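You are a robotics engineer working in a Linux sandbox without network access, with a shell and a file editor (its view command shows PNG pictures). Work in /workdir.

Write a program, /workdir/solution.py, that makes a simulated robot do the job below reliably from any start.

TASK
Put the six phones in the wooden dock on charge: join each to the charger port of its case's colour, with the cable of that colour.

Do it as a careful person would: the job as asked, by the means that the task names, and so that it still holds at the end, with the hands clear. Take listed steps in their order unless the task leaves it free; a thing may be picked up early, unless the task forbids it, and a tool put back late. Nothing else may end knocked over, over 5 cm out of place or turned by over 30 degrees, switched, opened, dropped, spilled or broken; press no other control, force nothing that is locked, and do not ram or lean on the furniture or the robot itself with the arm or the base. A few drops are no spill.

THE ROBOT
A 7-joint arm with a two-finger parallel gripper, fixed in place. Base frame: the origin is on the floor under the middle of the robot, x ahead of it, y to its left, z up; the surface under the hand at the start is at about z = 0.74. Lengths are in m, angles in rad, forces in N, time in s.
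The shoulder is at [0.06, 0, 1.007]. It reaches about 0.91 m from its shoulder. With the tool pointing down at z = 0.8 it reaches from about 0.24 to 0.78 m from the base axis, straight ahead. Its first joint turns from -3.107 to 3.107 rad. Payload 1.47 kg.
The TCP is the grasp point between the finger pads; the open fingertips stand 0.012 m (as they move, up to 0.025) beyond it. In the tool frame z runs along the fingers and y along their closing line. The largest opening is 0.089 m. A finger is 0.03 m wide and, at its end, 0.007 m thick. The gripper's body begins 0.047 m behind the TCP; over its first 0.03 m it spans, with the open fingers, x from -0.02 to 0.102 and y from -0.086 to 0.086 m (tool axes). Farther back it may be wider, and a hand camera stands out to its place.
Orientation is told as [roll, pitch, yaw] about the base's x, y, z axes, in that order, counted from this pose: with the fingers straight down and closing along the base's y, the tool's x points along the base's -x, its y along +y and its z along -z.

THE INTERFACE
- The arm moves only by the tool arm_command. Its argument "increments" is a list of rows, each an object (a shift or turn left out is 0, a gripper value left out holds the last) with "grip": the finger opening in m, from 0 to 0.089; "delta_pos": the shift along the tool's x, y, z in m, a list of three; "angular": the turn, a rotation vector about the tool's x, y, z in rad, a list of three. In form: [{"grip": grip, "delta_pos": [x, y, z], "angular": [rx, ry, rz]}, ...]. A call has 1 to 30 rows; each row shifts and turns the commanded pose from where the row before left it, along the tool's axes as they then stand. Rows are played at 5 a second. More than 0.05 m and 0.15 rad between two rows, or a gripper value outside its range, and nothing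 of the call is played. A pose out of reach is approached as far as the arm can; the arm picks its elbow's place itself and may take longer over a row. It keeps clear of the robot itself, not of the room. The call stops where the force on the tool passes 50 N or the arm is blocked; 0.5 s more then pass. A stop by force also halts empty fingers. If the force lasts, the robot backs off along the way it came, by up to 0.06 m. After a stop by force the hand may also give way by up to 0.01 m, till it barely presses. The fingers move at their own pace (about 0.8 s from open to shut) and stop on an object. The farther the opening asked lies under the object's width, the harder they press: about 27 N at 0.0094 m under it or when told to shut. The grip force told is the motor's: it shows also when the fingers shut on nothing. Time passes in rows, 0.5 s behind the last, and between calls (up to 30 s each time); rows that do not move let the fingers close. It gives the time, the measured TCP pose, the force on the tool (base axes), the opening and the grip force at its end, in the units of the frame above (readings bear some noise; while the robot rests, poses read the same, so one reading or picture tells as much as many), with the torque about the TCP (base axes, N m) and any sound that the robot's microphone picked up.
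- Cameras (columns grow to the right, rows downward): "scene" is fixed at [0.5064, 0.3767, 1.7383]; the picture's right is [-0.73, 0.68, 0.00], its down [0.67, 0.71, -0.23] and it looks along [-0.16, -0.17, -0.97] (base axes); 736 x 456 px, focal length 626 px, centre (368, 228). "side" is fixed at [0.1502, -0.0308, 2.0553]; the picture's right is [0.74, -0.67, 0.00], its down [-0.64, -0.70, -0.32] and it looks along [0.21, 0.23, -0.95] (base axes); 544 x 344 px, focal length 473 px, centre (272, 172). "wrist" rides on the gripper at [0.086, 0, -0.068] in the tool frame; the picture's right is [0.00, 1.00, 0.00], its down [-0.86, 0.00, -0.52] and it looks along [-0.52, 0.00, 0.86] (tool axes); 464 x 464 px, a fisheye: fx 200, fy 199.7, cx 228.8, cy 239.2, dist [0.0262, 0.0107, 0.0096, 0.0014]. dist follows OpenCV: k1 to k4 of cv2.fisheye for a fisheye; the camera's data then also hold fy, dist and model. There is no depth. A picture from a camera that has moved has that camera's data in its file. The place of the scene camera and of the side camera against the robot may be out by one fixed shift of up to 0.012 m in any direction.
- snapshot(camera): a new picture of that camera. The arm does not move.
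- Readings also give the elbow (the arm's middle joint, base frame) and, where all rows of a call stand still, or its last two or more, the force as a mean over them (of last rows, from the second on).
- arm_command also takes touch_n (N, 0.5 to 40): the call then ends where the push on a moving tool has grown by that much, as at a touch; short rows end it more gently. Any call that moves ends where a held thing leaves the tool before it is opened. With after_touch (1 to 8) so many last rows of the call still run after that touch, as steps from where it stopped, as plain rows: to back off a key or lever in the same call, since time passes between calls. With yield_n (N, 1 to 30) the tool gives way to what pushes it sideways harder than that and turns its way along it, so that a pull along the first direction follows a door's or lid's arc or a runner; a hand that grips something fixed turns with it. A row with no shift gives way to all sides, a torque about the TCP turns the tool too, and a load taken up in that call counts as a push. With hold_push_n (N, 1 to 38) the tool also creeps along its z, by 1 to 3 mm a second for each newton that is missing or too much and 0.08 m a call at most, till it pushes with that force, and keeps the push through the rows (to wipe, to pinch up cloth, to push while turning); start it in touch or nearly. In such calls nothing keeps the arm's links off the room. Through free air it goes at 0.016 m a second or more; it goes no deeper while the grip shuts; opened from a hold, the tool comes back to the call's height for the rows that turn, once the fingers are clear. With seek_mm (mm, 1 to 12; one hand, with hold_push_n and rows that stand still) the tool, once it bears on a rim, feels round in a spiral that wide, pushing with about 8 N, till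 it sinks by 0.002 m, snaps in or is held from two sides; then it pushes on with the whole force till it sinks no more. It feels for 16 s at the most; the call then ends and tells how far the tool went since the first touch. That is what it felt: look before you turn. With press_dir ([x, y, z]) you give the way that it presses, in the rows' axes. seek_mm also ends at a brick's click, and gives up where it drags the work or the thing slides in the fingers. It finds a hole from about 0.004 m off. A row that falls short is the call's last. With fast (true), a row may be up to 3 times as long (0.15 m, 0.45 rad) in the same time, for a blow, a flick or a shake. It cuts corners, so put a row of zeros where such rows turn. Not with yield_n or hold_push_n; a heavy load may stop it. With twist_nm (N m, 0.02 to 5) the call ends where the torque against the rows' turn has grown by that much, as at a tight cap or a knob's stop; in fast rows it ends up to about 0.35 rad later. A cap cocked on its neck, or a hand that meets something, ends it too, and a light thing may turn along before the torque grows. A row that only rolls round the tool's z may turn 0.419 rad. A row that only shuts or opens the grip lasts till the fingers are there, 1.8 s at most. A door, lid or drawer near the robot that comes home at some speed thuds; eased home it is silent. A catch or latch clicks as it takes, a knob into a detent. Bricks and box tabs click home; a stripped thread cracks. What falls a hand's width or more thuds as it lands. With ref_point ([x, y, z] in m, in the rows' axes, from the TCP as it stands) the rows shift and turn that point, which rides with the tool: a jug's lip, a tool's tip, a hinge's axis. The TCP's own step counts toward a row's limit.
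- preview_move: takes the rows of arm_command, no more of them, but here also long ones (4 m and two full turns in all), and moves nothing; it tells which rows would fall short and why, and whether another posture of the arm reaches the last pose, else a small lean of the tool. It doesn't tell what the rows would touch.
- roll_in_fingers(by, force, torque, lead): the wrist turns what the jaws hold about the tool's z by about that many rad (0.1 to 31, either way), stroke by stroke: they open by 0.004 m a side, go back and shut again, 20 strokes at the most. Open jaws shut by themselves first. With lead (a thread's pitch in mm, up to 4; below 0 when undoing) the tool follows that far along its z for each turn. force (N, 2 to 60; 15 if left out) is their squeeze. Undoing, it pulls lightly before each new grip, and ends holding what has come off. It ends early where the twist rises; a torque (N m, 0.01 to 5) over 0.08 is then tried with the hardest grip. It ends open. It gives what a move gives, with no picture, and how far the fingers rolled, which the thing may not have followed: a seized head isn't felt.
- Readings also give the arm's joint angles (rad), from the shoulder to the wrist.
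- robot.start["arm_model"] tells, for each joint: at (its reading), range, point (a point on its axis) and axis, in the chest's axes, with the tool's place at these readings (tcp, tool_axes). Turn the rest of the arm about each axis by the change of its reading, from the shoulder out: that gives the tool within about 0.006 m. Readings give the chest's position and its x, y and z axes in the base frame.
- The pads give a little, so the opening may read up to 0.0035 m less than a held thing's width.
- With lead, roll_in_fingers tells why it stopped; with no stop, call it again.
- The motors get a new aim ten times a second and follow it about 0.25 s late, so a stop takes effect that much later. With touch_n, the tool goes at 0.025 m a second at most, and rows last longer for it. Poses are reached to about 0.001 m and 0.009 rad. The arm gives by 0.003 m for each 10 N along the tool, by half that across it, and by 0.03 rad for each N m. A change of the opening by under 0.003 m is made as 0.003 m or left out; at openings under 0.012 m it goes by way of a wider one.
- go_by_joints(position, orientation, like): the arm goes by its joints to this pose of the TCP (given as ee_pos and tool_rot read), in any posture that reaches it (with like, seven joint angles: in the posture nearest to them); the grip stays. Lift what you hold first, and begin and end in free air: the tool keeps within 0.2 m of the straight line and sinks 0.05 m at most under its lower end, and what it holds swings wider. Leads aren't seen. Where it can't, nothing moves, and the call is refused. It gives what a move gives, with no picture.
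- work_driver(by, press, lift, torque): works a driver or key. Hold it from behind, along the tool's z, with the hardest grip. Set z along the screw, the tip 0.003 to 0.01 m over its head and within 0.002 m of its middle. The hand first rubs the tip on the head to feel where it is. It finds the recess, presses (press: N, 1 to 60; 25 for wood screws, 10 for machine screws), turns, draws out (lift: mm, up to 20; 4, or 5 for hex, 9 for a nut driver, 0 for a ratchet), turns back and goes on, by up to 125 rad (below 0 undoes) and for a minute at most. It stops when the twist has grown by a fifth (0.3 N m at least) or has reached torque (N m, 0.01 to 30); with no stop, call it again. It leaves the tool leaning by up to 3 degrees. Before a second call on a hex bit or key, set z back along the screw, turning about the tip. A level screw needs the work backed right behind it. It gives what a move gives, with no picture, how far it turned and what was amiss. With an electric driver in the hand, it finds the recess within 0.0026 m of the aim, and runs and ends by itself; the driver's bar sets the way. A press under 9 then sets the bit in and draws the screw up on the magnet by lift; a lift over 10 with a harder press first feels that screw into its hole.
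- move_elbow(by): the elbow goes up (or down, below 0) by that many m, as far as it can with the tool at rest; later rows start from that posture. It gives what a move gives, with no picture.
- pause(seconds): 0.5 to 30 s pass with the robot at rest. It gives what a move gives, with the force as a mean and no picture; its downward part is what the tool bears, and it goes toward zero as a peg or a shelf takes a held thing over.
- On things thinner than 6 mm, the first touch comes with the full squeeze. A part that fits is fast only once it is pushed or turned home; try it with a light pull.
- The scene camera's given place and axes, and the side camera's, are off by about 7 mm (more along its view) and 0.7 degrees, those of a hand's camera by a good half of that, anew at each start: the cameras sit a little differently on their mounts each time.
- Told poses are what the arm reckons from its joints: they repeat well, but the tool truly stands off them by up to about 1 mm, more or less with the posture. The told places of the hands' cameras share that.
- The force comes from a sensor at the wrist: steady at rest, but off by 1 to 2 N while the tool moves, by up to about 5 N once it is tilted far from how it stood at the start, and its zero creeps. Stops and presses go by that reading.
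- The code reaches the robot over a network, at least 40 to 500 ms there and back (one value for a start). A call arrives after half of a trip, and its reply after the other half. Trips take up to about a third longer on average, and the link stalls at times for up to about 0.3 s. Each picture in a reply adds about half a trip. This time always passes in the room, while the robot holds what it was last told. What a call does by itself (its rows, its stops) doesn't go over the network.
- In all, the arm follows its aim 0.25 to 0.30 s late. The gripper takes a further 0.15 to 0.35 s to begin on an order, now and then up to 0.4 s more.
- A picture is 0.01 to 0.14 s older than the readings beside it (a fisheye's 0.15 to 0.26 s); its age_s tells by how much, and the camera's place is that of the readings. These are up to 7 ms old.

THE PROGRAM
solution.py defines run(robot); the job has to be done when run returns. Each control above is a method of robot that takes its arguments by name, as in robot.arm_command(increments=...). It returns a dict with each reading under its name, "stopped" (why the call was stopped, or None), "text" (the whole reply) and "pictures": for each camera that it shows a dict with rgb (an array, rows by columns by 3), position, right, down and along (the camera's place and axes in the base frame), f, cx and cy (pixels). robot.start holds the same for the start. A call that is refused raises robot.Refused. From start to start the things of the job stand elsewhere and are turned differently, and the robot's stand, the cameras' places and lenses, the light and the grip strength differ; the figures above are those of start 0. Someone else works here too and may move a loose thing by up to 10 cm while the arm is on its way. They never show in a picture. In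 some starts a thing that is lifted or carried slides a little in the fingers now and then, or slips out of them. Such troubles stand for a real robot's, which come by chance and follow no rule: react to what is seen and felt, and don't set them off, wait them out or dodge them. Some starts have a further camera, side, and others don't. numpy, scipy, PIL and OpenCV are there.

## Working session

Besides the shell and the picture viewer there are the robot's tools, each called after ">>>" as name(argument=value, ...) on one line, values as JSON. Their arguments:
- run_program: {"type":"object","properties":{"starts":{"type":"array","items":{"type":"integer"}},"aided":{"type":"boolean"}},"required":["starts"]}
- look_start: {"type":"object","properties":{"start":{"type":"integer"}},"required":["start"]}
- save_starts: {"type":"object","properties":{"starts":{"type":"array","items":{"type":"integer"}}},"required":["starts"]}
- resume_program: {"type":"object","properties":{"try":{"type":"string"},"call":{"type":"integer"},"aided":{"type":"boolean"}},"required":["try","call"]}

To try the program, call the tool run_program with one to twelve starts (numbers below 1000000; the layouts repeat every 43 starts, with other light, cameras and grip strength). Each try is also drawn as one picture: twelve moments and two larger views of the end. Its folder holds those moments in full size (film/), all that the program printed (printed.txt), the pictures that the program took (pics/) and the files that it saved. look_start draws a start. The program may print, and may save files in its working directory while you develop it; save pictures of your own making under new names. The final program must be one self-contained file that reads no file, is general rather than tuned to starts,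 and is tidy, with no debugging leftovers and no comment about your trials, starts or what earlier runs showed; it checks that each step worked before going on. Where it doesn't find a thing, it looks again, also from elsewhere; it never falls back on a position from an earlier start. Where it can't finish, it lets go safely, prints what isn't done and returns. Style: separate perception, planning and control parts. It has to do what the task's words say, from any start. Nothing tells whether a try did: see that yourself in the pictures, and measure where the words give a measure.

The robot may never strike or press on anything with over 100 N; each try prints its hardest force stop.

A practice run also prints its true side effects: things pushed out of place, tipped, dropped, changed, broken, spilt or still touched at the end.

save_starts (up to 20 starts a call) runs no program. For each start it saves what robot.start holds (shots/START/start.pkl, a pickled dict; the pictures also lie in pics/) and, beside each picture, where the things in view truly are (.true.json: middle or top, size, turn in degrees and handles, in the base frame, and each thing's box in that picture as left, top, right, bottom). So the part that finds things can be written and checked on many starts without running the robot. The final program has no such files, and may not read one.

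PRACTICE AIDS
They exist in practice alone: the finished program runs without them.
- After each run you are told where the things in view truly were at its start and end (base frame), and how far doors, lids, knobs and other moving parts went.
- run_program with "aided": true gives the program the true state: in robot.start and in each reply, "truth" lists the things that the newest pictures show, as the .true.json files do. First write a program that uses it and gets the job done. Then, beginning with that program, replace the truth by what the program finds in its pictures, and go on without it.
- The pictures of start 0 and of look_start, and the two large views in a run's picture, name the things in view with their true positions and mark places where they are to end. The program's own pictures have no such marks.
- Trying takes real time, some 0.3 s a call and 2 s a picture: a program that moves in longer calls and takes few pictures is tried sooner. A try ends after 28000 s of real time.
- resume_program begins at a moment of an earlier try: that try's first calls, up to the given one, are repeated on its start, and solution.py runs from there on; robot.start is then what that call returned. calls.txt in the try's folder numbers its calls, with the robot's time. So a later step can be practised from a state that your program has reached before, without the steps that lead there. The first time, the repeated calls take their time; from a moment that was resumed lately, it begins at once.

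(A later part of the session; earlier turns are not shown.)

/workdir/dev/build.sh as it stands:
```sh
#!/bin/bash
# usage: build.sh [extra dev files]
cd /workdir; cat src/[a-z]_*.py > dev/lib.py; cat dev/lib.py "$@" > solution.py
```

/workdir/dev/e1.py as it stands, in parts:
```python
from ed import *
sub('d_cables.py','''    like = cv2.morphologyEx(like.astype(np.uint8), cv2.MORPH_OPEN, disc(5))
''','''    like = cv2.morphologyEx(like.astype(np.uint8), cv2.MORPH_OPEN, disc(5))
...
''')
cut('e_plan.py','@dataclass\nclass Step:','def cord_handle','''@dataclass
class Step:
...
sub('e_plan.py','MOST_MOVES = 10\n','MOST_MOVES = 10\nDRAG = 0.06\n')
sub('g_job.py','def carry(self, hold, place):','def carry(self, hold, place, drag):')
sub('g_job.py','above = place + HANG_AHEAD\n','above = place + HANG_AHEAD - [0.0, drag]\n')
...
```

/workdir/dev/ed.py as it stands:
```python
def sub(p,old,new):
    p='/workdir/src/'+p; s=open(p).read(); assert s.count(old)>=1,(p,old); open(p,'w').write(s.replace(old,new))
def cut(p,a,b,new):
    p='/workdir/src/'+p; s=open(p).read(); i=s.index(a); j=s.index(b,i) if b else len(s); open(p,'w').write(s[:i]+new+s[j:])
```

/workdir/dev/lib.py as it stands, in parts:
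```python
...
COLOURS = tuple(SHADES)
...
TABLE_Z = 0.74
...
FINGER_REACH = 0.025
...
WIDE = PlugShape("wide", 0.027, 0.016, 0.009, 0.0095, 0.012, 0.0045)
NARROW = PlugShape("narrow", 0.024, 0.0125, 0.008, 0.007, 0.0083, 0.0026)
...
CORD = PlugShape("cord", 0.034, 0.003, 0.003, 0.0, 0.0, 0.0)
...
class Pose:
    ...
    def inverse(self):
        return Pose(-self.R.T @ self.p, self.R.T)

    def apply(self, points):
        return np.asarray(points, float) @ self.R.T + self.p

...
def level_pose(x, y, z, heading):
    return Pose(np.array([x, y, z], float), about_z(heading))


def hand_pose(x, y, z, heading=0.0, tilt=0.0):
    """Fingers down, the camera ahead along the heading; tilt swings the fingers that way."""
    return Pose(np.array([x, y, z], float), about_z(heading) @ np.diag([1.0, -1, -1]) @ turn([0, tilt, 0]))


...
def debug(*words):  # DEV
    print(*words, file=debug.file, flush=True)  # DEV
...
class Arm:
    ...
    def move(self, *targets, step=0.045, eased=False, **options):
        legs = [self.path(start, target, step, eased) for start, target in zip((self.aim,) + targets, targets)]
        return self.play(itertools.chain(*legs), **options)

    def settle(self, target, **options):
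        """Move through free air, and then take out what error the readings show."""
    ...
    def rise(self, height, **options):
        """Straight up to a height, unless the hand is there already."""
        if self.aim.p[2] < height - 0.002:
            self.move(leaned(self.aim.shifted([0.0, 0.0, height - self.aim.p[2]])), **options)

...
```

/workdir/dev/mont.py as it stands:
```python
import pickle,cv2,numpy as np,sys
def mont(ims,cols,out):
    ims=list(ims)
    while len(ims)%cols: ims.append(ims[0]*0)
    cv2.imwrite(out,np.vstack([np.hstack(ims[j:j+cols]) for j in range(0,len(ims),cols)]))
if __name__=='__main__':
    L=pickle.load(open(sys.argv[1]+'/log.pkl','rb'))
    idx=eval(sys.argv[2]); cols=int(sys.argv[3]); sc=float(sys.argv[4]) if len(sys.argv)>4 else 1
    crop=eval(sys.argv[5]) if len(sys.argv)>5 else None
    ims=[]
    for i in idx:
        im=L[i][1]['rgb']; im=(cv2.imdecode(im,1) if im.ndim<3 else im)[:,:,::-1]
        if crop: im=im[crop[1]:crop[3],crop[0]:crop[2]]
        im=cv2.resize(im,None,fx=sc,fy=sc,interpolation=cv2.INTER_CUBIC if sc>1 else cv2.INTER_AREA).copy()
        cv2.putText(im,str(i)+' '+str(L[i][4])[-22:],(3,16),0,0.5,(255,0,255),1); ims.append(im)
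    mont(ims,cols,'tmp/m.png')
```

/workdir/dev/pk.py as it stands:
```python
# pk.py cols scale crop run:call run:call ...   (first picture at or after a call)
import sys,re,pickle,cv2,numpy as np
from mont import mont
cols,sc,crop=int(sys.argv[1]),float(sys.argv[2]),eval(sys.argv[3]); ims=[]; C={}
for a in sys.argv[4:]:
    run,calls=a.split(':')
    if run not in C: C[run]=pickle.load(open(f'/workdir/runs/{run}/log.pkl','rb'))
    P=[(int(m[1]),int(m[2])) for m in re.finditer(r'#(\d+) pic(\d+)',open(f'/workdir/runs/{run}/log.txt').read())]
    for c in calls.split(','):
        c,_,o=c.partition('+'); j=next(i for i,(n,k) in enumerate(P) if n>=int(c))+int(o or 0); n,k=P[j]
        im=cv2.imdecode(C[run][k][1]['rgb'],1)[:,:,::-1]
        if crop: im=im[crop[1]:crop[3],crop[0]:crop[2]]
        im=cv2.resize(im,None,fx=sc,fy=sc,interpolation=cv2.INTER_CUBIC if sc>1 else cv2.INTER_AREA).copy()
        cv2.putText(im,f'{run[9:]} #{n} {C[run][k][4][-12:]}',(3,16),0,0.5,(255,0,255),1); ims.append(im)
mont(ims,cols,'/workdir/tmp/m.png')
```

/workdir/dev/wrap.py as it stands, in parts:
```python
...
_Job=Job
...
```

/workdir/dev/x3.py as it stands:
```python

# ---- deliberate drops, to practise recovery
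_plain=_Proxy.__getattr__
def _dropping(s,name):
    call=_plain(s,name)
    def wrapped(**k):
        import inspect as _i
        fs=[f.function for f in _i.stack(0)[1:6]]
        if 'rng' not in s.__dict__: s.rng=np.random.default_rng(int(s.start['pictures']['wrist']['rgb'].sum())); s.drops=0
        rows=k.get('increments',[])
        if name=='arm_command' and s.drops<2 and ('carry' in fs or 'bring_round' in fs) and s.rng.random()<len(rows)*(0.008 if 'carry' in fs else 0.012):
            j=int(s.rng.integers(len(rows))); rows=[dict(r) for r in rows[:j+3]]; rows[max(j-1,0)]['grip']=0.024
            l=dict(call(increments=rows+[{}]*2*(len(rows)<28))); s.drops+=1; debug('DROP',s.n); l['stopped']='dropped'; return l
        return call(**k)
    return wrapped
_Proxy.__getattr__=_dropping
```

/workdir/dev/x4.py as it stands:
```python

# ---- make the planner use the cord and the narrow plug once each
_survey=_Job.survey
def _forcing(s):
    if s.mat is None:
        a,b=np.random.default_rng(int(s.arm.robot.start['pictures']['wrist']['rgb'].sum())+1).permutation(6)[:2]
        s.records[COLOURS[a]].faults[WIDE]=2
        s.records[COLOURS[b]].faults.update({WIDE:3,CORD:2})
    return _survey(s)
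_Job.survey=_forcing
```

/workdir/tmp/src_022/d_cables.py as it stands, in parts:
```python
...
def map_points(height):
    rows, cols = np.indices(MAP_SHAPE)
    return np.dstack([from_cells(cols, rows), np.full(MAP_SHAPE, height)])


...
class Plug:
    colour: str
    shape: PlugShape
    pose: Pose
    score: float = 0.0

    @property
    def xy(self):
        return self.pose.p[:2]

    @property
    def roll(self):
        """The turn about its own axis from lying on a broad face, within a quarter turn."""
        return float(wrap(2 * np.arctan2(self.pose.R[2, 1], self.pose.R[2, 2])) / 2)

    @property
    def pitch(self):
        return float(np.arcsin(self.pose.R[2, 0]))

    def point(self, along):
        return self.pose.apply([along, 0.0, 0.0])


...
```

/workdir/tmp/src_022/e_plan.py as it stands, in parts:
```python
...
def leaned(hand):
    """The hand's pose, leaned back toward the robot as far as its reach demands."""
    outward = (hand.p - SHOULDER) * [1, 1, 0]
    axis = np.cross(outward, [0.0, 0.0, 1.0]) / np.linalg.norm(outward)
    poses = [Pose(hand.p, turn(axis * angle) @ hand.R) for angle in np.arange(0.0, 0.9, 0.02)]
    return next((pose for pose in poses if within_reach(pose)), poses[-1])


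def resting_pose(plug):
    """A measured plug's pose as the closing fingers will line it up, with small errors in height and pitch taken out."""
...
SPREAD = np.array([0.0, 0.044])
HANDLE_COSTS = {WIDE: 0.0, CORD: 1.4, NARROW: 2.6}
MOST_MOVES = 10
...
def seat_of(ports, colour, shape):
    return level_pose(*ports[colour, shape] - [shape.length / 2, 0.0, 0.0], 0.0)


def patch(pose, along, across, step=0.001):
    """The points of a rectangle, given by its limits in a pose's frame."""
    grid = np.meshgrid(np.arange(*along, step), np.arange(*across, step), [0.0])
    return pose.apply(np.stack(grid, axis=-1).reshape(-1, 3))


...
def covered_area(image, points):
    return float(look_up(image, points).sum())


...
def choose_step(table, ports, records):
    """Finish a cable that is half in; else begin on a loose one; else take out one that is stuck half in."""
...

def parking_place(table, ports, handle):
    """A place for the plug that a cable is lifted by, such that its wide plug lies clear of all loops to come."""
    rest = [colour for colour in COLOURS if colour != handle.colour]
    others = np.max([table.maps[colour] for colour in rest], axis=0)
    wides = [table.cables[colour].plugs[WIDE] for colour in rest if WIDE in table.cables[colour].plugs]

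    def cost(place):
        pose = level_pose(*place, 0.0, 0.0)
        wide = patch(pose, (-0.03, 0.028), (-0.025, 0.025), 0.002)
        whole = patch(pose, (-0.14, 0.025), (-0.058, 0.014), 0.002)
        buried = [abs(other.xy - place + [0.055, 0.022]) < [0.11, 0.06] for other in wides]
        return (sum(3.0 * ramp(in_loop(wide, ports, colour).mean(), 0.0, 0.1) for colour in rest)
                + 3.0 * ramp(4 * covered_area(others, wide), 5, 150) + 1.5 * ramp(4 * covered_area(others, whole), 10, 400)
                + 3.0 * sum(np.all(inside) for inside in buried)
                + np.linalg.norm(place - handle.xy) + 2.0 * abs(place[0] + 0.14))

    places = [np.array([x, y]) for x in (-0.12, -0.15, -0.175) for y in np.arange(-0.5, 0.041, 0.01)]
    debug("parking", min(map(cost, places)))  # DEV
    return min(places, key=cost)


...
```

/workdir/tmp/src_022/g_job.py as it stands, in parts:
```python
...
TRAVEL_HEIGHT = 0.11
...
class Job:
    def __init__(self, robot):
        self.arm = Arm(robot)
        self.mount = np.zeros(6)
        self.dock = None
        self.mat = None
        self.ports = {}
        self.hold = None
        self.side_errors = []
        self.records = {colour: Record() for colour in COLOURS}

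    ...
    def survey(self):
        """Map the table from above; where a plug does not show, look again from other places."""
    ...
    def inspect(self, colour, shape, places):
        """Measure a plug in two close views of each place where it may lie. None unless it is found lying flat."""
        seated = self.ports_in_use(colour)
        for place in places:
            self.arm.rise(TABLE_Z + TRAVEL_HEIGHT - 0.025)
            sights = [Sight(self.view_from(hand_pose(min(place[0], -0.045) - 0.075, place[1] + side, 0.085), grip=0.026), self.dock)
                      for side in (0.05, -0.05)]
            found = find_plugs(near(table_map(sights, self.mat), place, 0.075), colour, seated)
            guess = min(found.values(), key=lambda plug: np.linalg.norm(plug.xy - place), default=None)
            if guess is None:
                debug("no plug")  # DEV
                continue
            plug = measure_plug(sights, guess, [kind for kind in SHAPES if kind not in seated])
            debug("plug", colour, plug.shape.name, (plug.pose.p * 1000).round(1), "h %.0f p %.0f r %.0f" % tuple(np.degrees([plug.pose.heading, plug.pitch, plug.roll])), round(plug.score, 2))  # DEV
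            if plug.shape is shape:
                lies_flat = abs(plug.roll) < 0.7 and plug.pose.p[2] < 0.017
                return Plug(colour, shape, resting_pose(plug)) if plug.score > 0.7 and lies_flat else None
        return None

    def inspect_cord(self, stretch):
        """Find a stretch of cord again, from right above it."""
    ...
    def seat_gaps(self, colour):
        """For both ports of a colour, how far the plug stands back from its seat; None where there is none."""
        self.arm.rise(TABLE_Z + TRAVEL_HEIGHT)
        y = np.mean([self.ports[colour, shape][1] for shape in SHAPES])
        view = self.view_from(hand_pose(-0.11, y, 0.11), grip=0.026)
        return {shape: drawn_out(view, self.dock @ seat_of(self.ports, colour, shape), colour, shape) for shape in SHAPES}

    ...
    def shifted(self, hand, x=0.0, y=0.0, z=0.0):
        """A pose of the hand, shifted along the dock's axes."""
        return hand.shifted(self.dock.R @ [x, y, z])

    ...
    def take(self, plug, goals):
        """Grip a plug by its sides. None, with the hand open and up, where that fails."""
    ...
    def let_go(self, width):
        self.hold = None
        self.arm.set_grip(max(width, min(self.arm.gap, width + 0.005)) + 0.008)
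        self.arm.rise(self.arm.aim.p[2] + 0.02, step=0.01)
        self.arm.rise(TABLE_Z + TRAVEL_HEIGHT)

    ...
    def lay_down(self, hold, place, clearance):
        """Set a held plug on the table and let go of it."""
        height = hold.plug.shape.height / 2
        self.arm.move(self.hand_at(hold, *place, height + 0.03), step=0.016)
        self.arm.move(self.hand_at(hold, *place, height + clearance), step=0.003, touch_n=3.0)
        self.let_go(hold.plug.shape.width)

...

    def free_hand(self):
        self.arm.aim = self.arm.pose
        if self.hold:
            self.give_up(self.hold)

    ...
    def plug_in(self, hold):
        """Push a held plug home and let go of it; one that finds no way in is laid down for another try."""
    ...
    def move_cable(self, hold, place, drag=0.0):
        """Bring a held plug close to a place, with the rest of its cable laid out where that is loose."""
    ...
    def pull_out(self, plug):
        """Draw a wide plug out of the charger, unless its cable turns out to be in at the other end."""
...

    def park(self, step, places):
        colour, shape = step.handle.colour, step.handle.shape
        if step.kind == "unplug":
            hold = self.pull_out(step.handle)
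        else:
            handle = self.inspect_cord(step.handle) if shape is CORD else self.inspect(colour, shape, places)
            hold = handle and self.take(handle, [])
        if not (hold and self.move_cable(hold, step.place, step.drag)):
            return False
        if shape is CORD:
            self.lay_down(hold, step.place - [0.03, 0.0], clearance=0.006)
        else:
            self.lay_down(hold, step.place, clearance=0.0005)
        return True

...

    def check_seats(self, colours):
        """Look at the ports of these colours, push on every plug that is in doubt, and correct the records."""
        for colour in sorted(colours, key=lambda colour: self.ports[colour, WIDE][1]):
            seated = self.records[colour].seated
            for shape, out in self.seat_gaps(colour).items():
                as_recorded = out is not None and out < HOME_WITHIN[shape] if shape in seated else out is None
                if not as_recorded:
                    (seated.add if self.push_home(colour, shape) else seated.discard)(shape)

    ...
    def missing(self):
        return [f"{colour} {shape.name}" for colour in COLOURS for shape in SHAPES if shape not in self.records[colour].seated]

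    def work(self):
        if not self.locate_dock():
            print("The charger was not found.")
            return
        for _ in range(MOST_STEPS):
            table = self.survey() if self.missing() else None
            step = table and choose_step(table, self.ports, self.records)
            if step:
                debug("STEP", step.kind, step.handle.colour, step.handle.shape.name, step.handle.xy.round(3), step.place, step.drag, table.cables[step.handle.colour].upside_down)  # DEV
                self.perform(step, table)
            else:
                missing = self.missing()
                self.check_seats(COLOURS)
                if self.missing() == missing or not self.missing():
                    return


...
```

View /workdir/tmp/m.png

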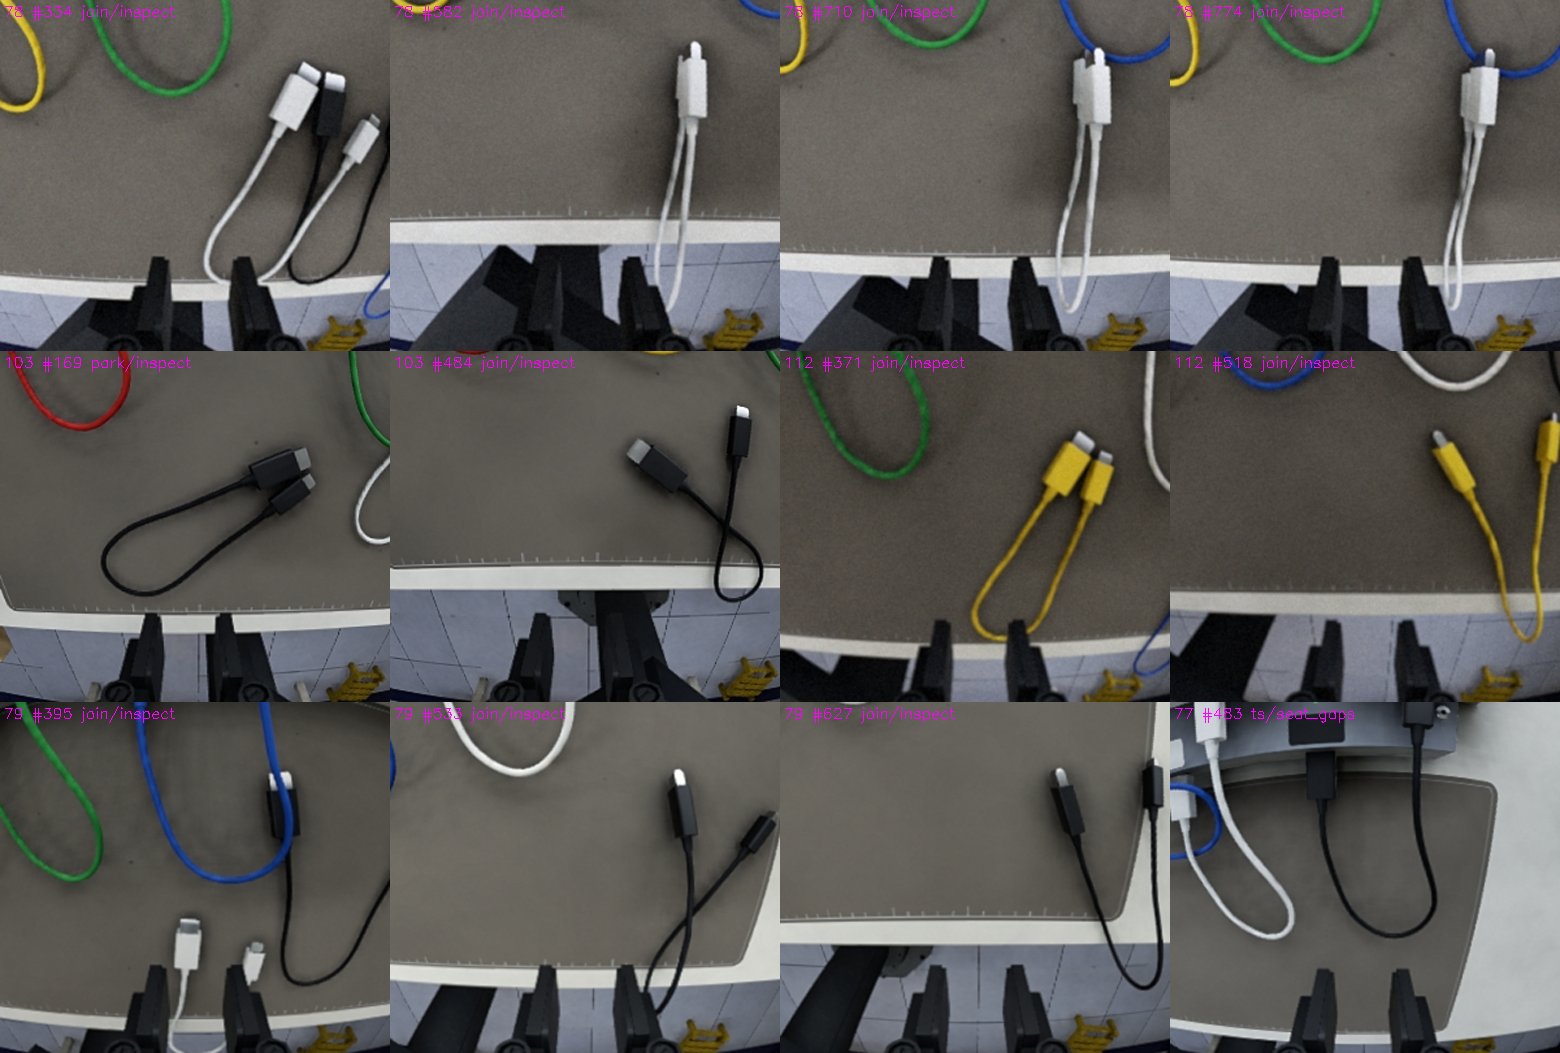

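```bash
cd /workdir/dev && python3 - <<'E'
from ed import *
sub('d_cables.py','''    def point(self, along):
''','''    @property
    def lies_flat(self):
        return abs(self.roll) < 0.7 and self.pose.p[2] < 0.017

    def point(self, along):
''')
sub('e_plan.py','HANDLE_COSTS = {WIDE: 0.0, CORD: 1.4, NARROW: 2.6}','HANDLE_COSTS = {WIDE: 0.0, CORD: 2.4, NARROW: 3.6}')
sub('e_plan.py','''def parking_place(table, ports, handle):''','''def roomy_shift(table, plug):
    """A short drag along the table that takes a plug away from what lies beside it."""
    pose = level_pose(*plug.xy, 0.0, plug.pose.heading)
    along, across, _ = np.moveaxis(pose.inverse().apply(map_points(0.0)), 2, 0)
    itself = (abs(across) < plug.shape.width / 2 + 0.002) & (abs(along + 0.015) < 0.04)
    around = np.max(list(table.maps.values()), axis=0) * ~itself
    room = patch(pose, (-0.025, 0.02), (-0.022, 0.022), 0.002)

    def cost(shift):
        off_limits = not -0.21 < plug.xy[0] + shift[0] < -0.04
        return covered_area(around, room + shift) + 0.5 * covered_area(around, room + shift / 2) + 500 * off_limits

    return min((pose.R @ [x, y, 0.0] for x, y in ((0, 0.03), (0, -0.03), (-0.02, 0.03), (-0.02, -0.03), (-0.04, 0))), key=cost)


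def tipping_side(cable, attempt):
    """1 to tip a wide plug over to its left, -1 to its right: first away from the narrow plug, then the other way."""
    wide = cable.plugs[WIDE]
    narrow_on_left = NARROW in cable.plugs and wide.pose.inverse().apply(cable.plugs[NARROW].pose.p)[1] > 0.012
    return (-1) ** (narrow_on_left + attempt)


def parking_place(table, ports, handle):''')
sub('g_job.py','''"""Measure a plug in two close views of each place where it may lie. None unless it is found lying flat."""''','''"""Measure a plug in two close views of each place where it may lie. None where it does not show well."""''')
sub('g_job.py','''                lies_flat = abs(plug.roll) < 0.7 and plug.pose.p[2] < 0.017
                return Plug(colour, shape, resting_pose(plug)) if plug.score > 0.7 and lies_flat else None
''','''                return plug if plug.score > 0.7 else None
''')
sub('g_job.py','''    def free_hand(self):''','''    def draw_aside(self, plug, shift):
        """Drag a plug along the table by the cord just behind it."""
        stretch = level_pose(*plug.point(-plug.shape.length / 2 - 0.022)[:2], 0.0008, plug.pose.heading)
        if self.take(Plug(plug.colour, CORD, stretch), []):
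            lifted = self.shifted(self.arm.aim, z=0.004)
            self.arm.move(lifted, leaned(self.shifted(lifted, *shift)), step=0.005, touch_n=8.0)
            self.let_go(CORD.width)

    def tip_over(self, plug, side):
        """Sweep the shut fingers across a plug that stands on its edge, just high enough to pass over a flat one."""
        pose = self.dock @ level_pose(*plug.xy, 0.0, plug.pose.heading)
        start, end = (leaned(pose @ hand_pose(-0.004, side * y, FINGER_REACH + WIDE.height + 0.0015)) for y in (-0.024, 0.016))
        self.arm.rise(TABLE_Z + TRAVEL_HEIGHT)
        self.arm.move(start.shifted([0, 0, 0.07]), grip=0.0)
        self.arm.settle(start.shifted([0, 0, 0.03]))
        self.arm.move(start, step=0.004, touch_n=3.0)
        above = max(self.arm.pose.p[2] - start.p[2], 0.0)
        self.arm.move(end.shifted([0, 0, above]), step=0.005, touch_n=5.0)
        self.arm.rise(TABLE_Z + TRAVEL_HEIGHT)

    def free_hand(self):''')
cut('g_job.py','    def park(self, step, places):','    def check_seats(','''    def fetch(self, cable, shape, places, goals):
        """Measure a plug and take it. Where a loose cable's wide plug cannot be taken, ready it for the next try."""
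        record = self.records[cable.colour]
        plug = self.inspect(cable.colour, shape, places)
        lies_flat = plug and plug.lies_flat
        hold = lies_flat and self.take(Plug(cable.colour, shape, resting_pose(plug)), goals)
        if not hold and shape is WIDE and not record.seated:
            debug("Trouble: remedy", "draw" if lies_flat else "tip")  # DEV
            if lies_flat:
                self.draw_aside(plug, roomy_shift(self.table, plug))
            elif cable.plugs[WIDE].xy[0] < -0.04:
                self.tip_over(plug or cable.plugs[WIDE], tipping_side(cable, record.faults[WIDE]))
        return hold

    def park(self, step, cable, places):
        shape = step.handle.shape
        if step.kind == "unplug":
            hold = self.pull_out(step.handle)
        elif shape is CORD:
            stretch = self.inspect_cord(step.handle)
            hold = stretch and self.take(stretch, [])
        else:
            hold = self.fetch(cable, shape, places, [])
        if not (hold and self.move_cable(hold, step.place, step.drag)):
            return False
        if shape is CORD:
            self.lay_down(hold, step.place - [0.03, 0.0], clearance=0.006)
        else:
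            self.lay_down(hold, step.place, clearance=0.0005)
        return True

    def join(self, cable, shape, places):
        seat = seat_of(self.ports, cable.colour, shape)
        hold = self.fetch(cable, shape, places, [seat])
        return hold and self.move_cable(hold, seat.p[:2]) and self.plug_in(hold)

    def perform(self, step):
        """Carry out a step; after a wide plug comes its narrow one. A failure is noted for the next plan."""
        colour, shape = step.handle.colour, step.handle.shape
        record, cable = self.records[colour], self.table.cables[colour]
        places = [plug.xy for plug in sorted(cable.plugs.values(), key=lambda plug: plug.shape is not shape)]
        done = False
        try:
            if step.kind != "join":
                done = self.park(step, cable, places)
            elif self.join(cable, shape, places):
                shape, landing = NARROW, seat_of(self.ports, colour, WIDE).p[:2] - SPREAD - [0.015, 0.0]
                done = NARROW in record.seated or self.join(cable, NARROW, [landing])
        except (self.arm.robot.Refused, ValueError, cv2.error) as error:
            print(f"A step with the {colour} cable was broken off: {error}")
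            debug("ERR", __import__("traceback").format_exc())  # DEV
            self.free_hand()
        if not done:
            record.faults[shape] += 1
            record.tried.append(step.handle.xy)
            self.check_seats([colour])

''')
sub('g_job.py','''            table = self.survey() if self.missing() else None
            step = table and choose_step(table, self.ports, self.records)
''','''            self.table = self.survey() if self.missing() else None
            step = self.table and choose_step(self.table, self.ports, self.records)
''')
sub('g_job.py','step.drag, table.cables[','step.drag, self.table.cables[')
sub('g_job.py','self.perform(step, table)','self.perform(step)')
sub('g_job.py','''        self.mat = None
''','''        self.mat = None
        self.table = None
''')
open('x5.py','w').write('''
# ---- for resumed tries: take over what is plugged in already
_locate=_Job.locate_dock
def _resuming(s):
    s.arm.rise(TABLE_Z+0.15); ok=_locate(s)
    for c in sorted(COLOURS,key=lambda c:s.ports[c,WIDE][1]):
        s.records[c].seated={k for k,o in s.seat_gaps(c).items() if o is not None and o<0.005}
    return ok
_Job.locate_dock=_resuming
''')
E
bash build.sh dev/wrap.py; N=700 python3 smoke.py; grep -E 'ERR|Traceback|Trouble: rem' ../tmp/log.txt | head;  bash build.sh dev/wrap.py dev/x5.py; sed -n '577,582p' ../runs/023_start78/calls.txt | cut -c1-150;  grep -E '^#(57[7-9]|58[01]) ' ../runs/023_start78/log.txt | cut -c1-100
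```

```text
unused ['_tm']
cut
40.00666427612305
Trouble: remedy tip
Trouble: remedy tip
577 893.9 s arm_command
578 894.1 s snapshot
579 896.3 s arm_command
580 896.6 s snapshot
581 901.0 s arm_command
582 901.2 s snapshot
#577 survey n7 t893.9 p[-230.1, -430.6, 150.5] F[0.1, -0.3, -0.1] g0.0889 j-0.787 
#578 pic118 survey
#579 survey n7 t896.3 p[-229.9, -589.9, 149.5] F[0.4, -0.2, -0.1] g0.0889 j-1.019 
#580 pic119 survey
#581 join/inspect n12 t901.0 p[-252.5, -217.7, 85.9] F[0.4, -0.4, 0.0] g0.026 j-0.452 
```

>>> resume_program(try="023_start78", call=580, aided=true)

```text
start 78: the program ran to its end; ended at 1170 s after 189 calls; force stops 0; side effects: none; picture: runs/024_start78/film.png
truly, at the start (base frame, m): green usb cable middle [0.191, 0.425, 0.742]; green wide plug middle [0.198, 0.508, 0.744], turned -20.0 degrees; green narrow plug middle [0.239, 0.494, 0.744], turned -20.0 degrees; black usb cable middle [0.243, 0.381, 0.742]; black wide plug middle [0.295, 0.446, 0.744], turned -54.0 degrees; black narrow plug middle [0.321, 0.41, 0.744], turned -54.0 degrees; red usb cable middle [0.271, 0.244, 0.742]; red wide plug middle [0.328, 0.306, 0.744], turned -58.0 degrees; red narrow plug middle [0.351, 0.269, 0.744], turned -58.0 degrees; white usb cable middle [0.33, 0.198, 0.743]; white wide plug middle [0.402, 0.239, 0.744], turned -76.0 degrees; white narrow plug middle [0.413, 0.197, 0.745], turned -75.0 degrees; yellow usb cable middle [0.432, 0.207, 0.742]; yellow wide plug middle [0.476, 0.278, 0.744], turned -47.0 degrees; yellow narrow plug middle [0.506, 0.246, 0.744], turned -47.0 degrees; blue usb cable middle [0.488, 0.094, 0.742]
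truly, at the end (base frame, m): green usb cable middle [0.391, 0.325, 0.769]; green wide plug middle [0.408, 0.394, 0.762], turned -45.0 degrees; green narrow plug middle [0.46, 0.383, 0.797], turned -45.0 degrees; black usb cable middle [0.583, 0.134, 0.768]; black wide plug middle [0.599, 0.203, 0.762], turned -45.0 degrees; black narrow plug middle [0.653, 0.193, 0.797], turned -45.0 degrees; red usb cable middle [0.265, 0.452, 0.768]; red wide plug middle [0.281, 0.521, 0.763], turned -45.0 degrees; red narrow plug middle [0.334, 0.511, 0.797], turned -45.0 degrees; white usb cable middle [0.518, 0.197, 0.769]; white wide plug middle [0.535, 0.267, 0.762], turned -45.0 degrees; white narrow plug middle [0.588, 0.256, 0.797], turned -45.0 degrees; yellow usb cable middle [0.329, 0.388, 0.767]; yellow wide plug middle [0.344, 0.458, 0.762], turned -45.0 degrees; yellow narrow plug middle [0.398, 0.447, 0.797], turned -45.0 degrees; blue usb cable middle [0.455, 0.261, 0.768]
All six phones are on charge.
```

```bash
cd /workdir/dev; python3 sm.py 024_start78; grep -E 'tip_over|draw_aside' ../runs/024_start78/log.txt | cut -c1-170; python3 pk.py 4 1.3 '(80,60,380,330)' 024_start78:$(grep 'pic.*inspect' ../runs/024_start78/log.txt | awk 'NR%2==1{print substr($1,2)}' | paste -sd,)
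```

```text
== 024_start78
Trouble: unseen ['white']
#55 join white w: !no plug !no plug Trouble: remedy tip
#82 join white w: | w[-170,-236,6] h-12 p3 r9 0.84 T(take) !take failed 0.026 Trouble: remedy draw
#117 join white w: | w[-183,-200,6] h-9 p3 r12 0.98 H9/7.3 | n[-31,-411,5] h-4 p3 r-8 0.98 H8/4.9
#64 join/fetch/tip_over/rise n1 t985.7 p[-243.5, -317.5, 110.0] F[0.1, 0.1, 0.0] g0.026 j0.354 
#65 join/fetch/tip_over n2 t987.4 p[-181.7, -291.1, 105.4] F[0.0, -0.3, -0.3] g0.0 j0.468 
#66 join/fetch/tip_over/settle n3 t988.7 p[-181.3, -290.8, 64.9] F[-0.1, -0.4, -0.1] g0.0 j0.483 
#67 join/fetch/tip_over/settle n3 t990.1 p[-181.6, -291.5, 66.1] F[0.3, -0.4, -0.2] g0.0 j0.482 
#68 join/fetch/tip_over n8 t992.4 p[-181.6, -291.7, 36.0] F[-0.1, -0.1, -0.1] g0.0 j0.471 
#69 join/fetch/tip_over n9 t995.0 p[-180.7, -252.7, 36.7] F[0.1, -0.3, -0.3] g0.0 j0.522 
#70 join/fetch/tip_over/rise n2 t996.1 p[-180.3, -251.8, 111.0] F[0.0, -0.4, -0.3] g0.0 j0.511 
#95 join/fetch/draw_aside/take n1 t1032.4 p[-205.8, -229.4, 99.6] F[0.4, -0.3, -0.5] g0.012 j0.4 
#96 fetch/draw_aside/take/settle n3 t1033.8 p[-206.5, -228.7, 65.4] F[0.1, -0.3, -0.5] g0.012 j0.422 
#97 fetch/draw_aside/take/settle n3 t1035.1 p[-204.5, -229.6, 64.8] F[0.0, -0.3, -0.5] g0.012 j0.421 
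#98 fetch/draw_aside/take/settle n3 t1036.4 p[-205.3, -228.2, 64.8] F[0.2, -0.2, -0.5] g0.012 j0.424 
#99 join/fetch/draw_aside/take n7 t1038.5 p[-206.5, -228.1, 32.7] F[-0.1, -0.4, -0.3] g0.012 j0.433 
#100 join/fetch/draw_aside/take n6 t1040.5 p[-206.0, -228.0, 25.2] F[0.2, -0.4, -0.4] g0.012 j0.431 
#101 join/fetch/draw_aside/take/set_grip n1 t1041.8 p[-206.0, -228.0, 25.2] F[0.1, -0.4, -0.5] g0.0029 j0.431 
#102 join/fetch/draw_aside n9 t1044.3 p[-220.0, -194.4, 28.9] F[0.3, -0.4, -0.7] g0.0029 j0.49 
#103 join/fetch/draw_aside/let_go/set_grip n1 t1045.7 p[-219.9, -194.6, 28.9] F[0.1, -0.4, -0.4] g0.0109 j0.489 
#104 fetch/draw_aside/let_go/rise n3 t1047.0 p[-219.9, -194.6, 48.7] F[0.1, -0.4, -0.5] g0.0109 j0.478 
#105 fetch/draw_aside/let_go/rise n2 t1048.1 p[-219.3, -194.5, 110.1] F[0.3, -0.3, -0.5] g0.0109 j0.431 
```

View /workdir/tmp/m.png

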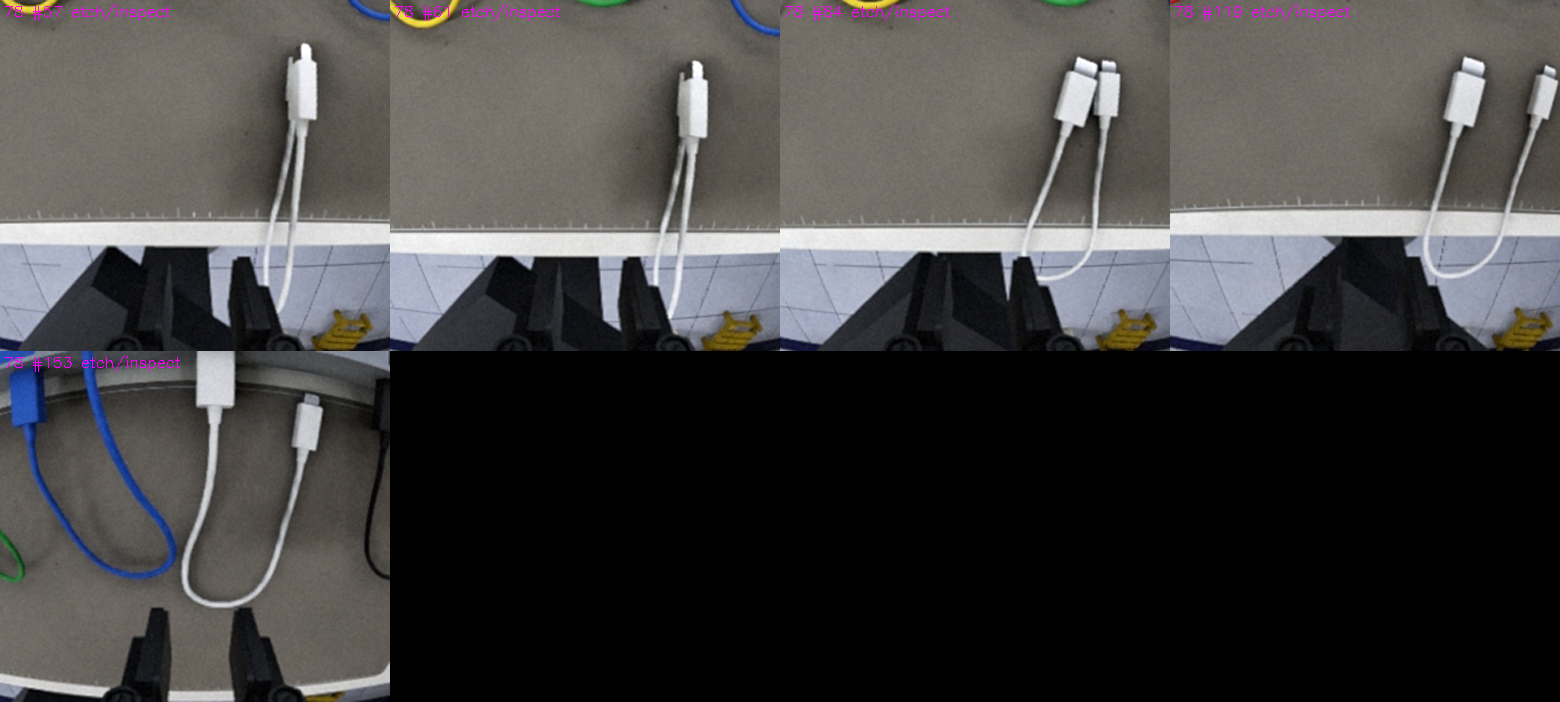

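```bash
cd /workdir && sed -i 's/faults\[WIDE\]=2/faults[WIDE]=3/; s/{WIDE:3,CORD:2}/{WIDE:4,CORD:2}/' dev/x4.py && bash dev/build.sh dev/wrap.py dev/x3.py dev/x4.py && tail -6 solution.py
```

```text
    if s.mat is None:
        a,b=np.random.default_rng(int(s.arm.robot.start['pictures']['wrist']['rgb'].sum())+1).permutation(6)[:2]
        s.records[COLOURS[a]].faults[WIDE]=3
        s.records[COLOURS[b]].faults.update({WIDE:4,CORD:2})
    return _survey(s)
_Job.survey=_forcing
```

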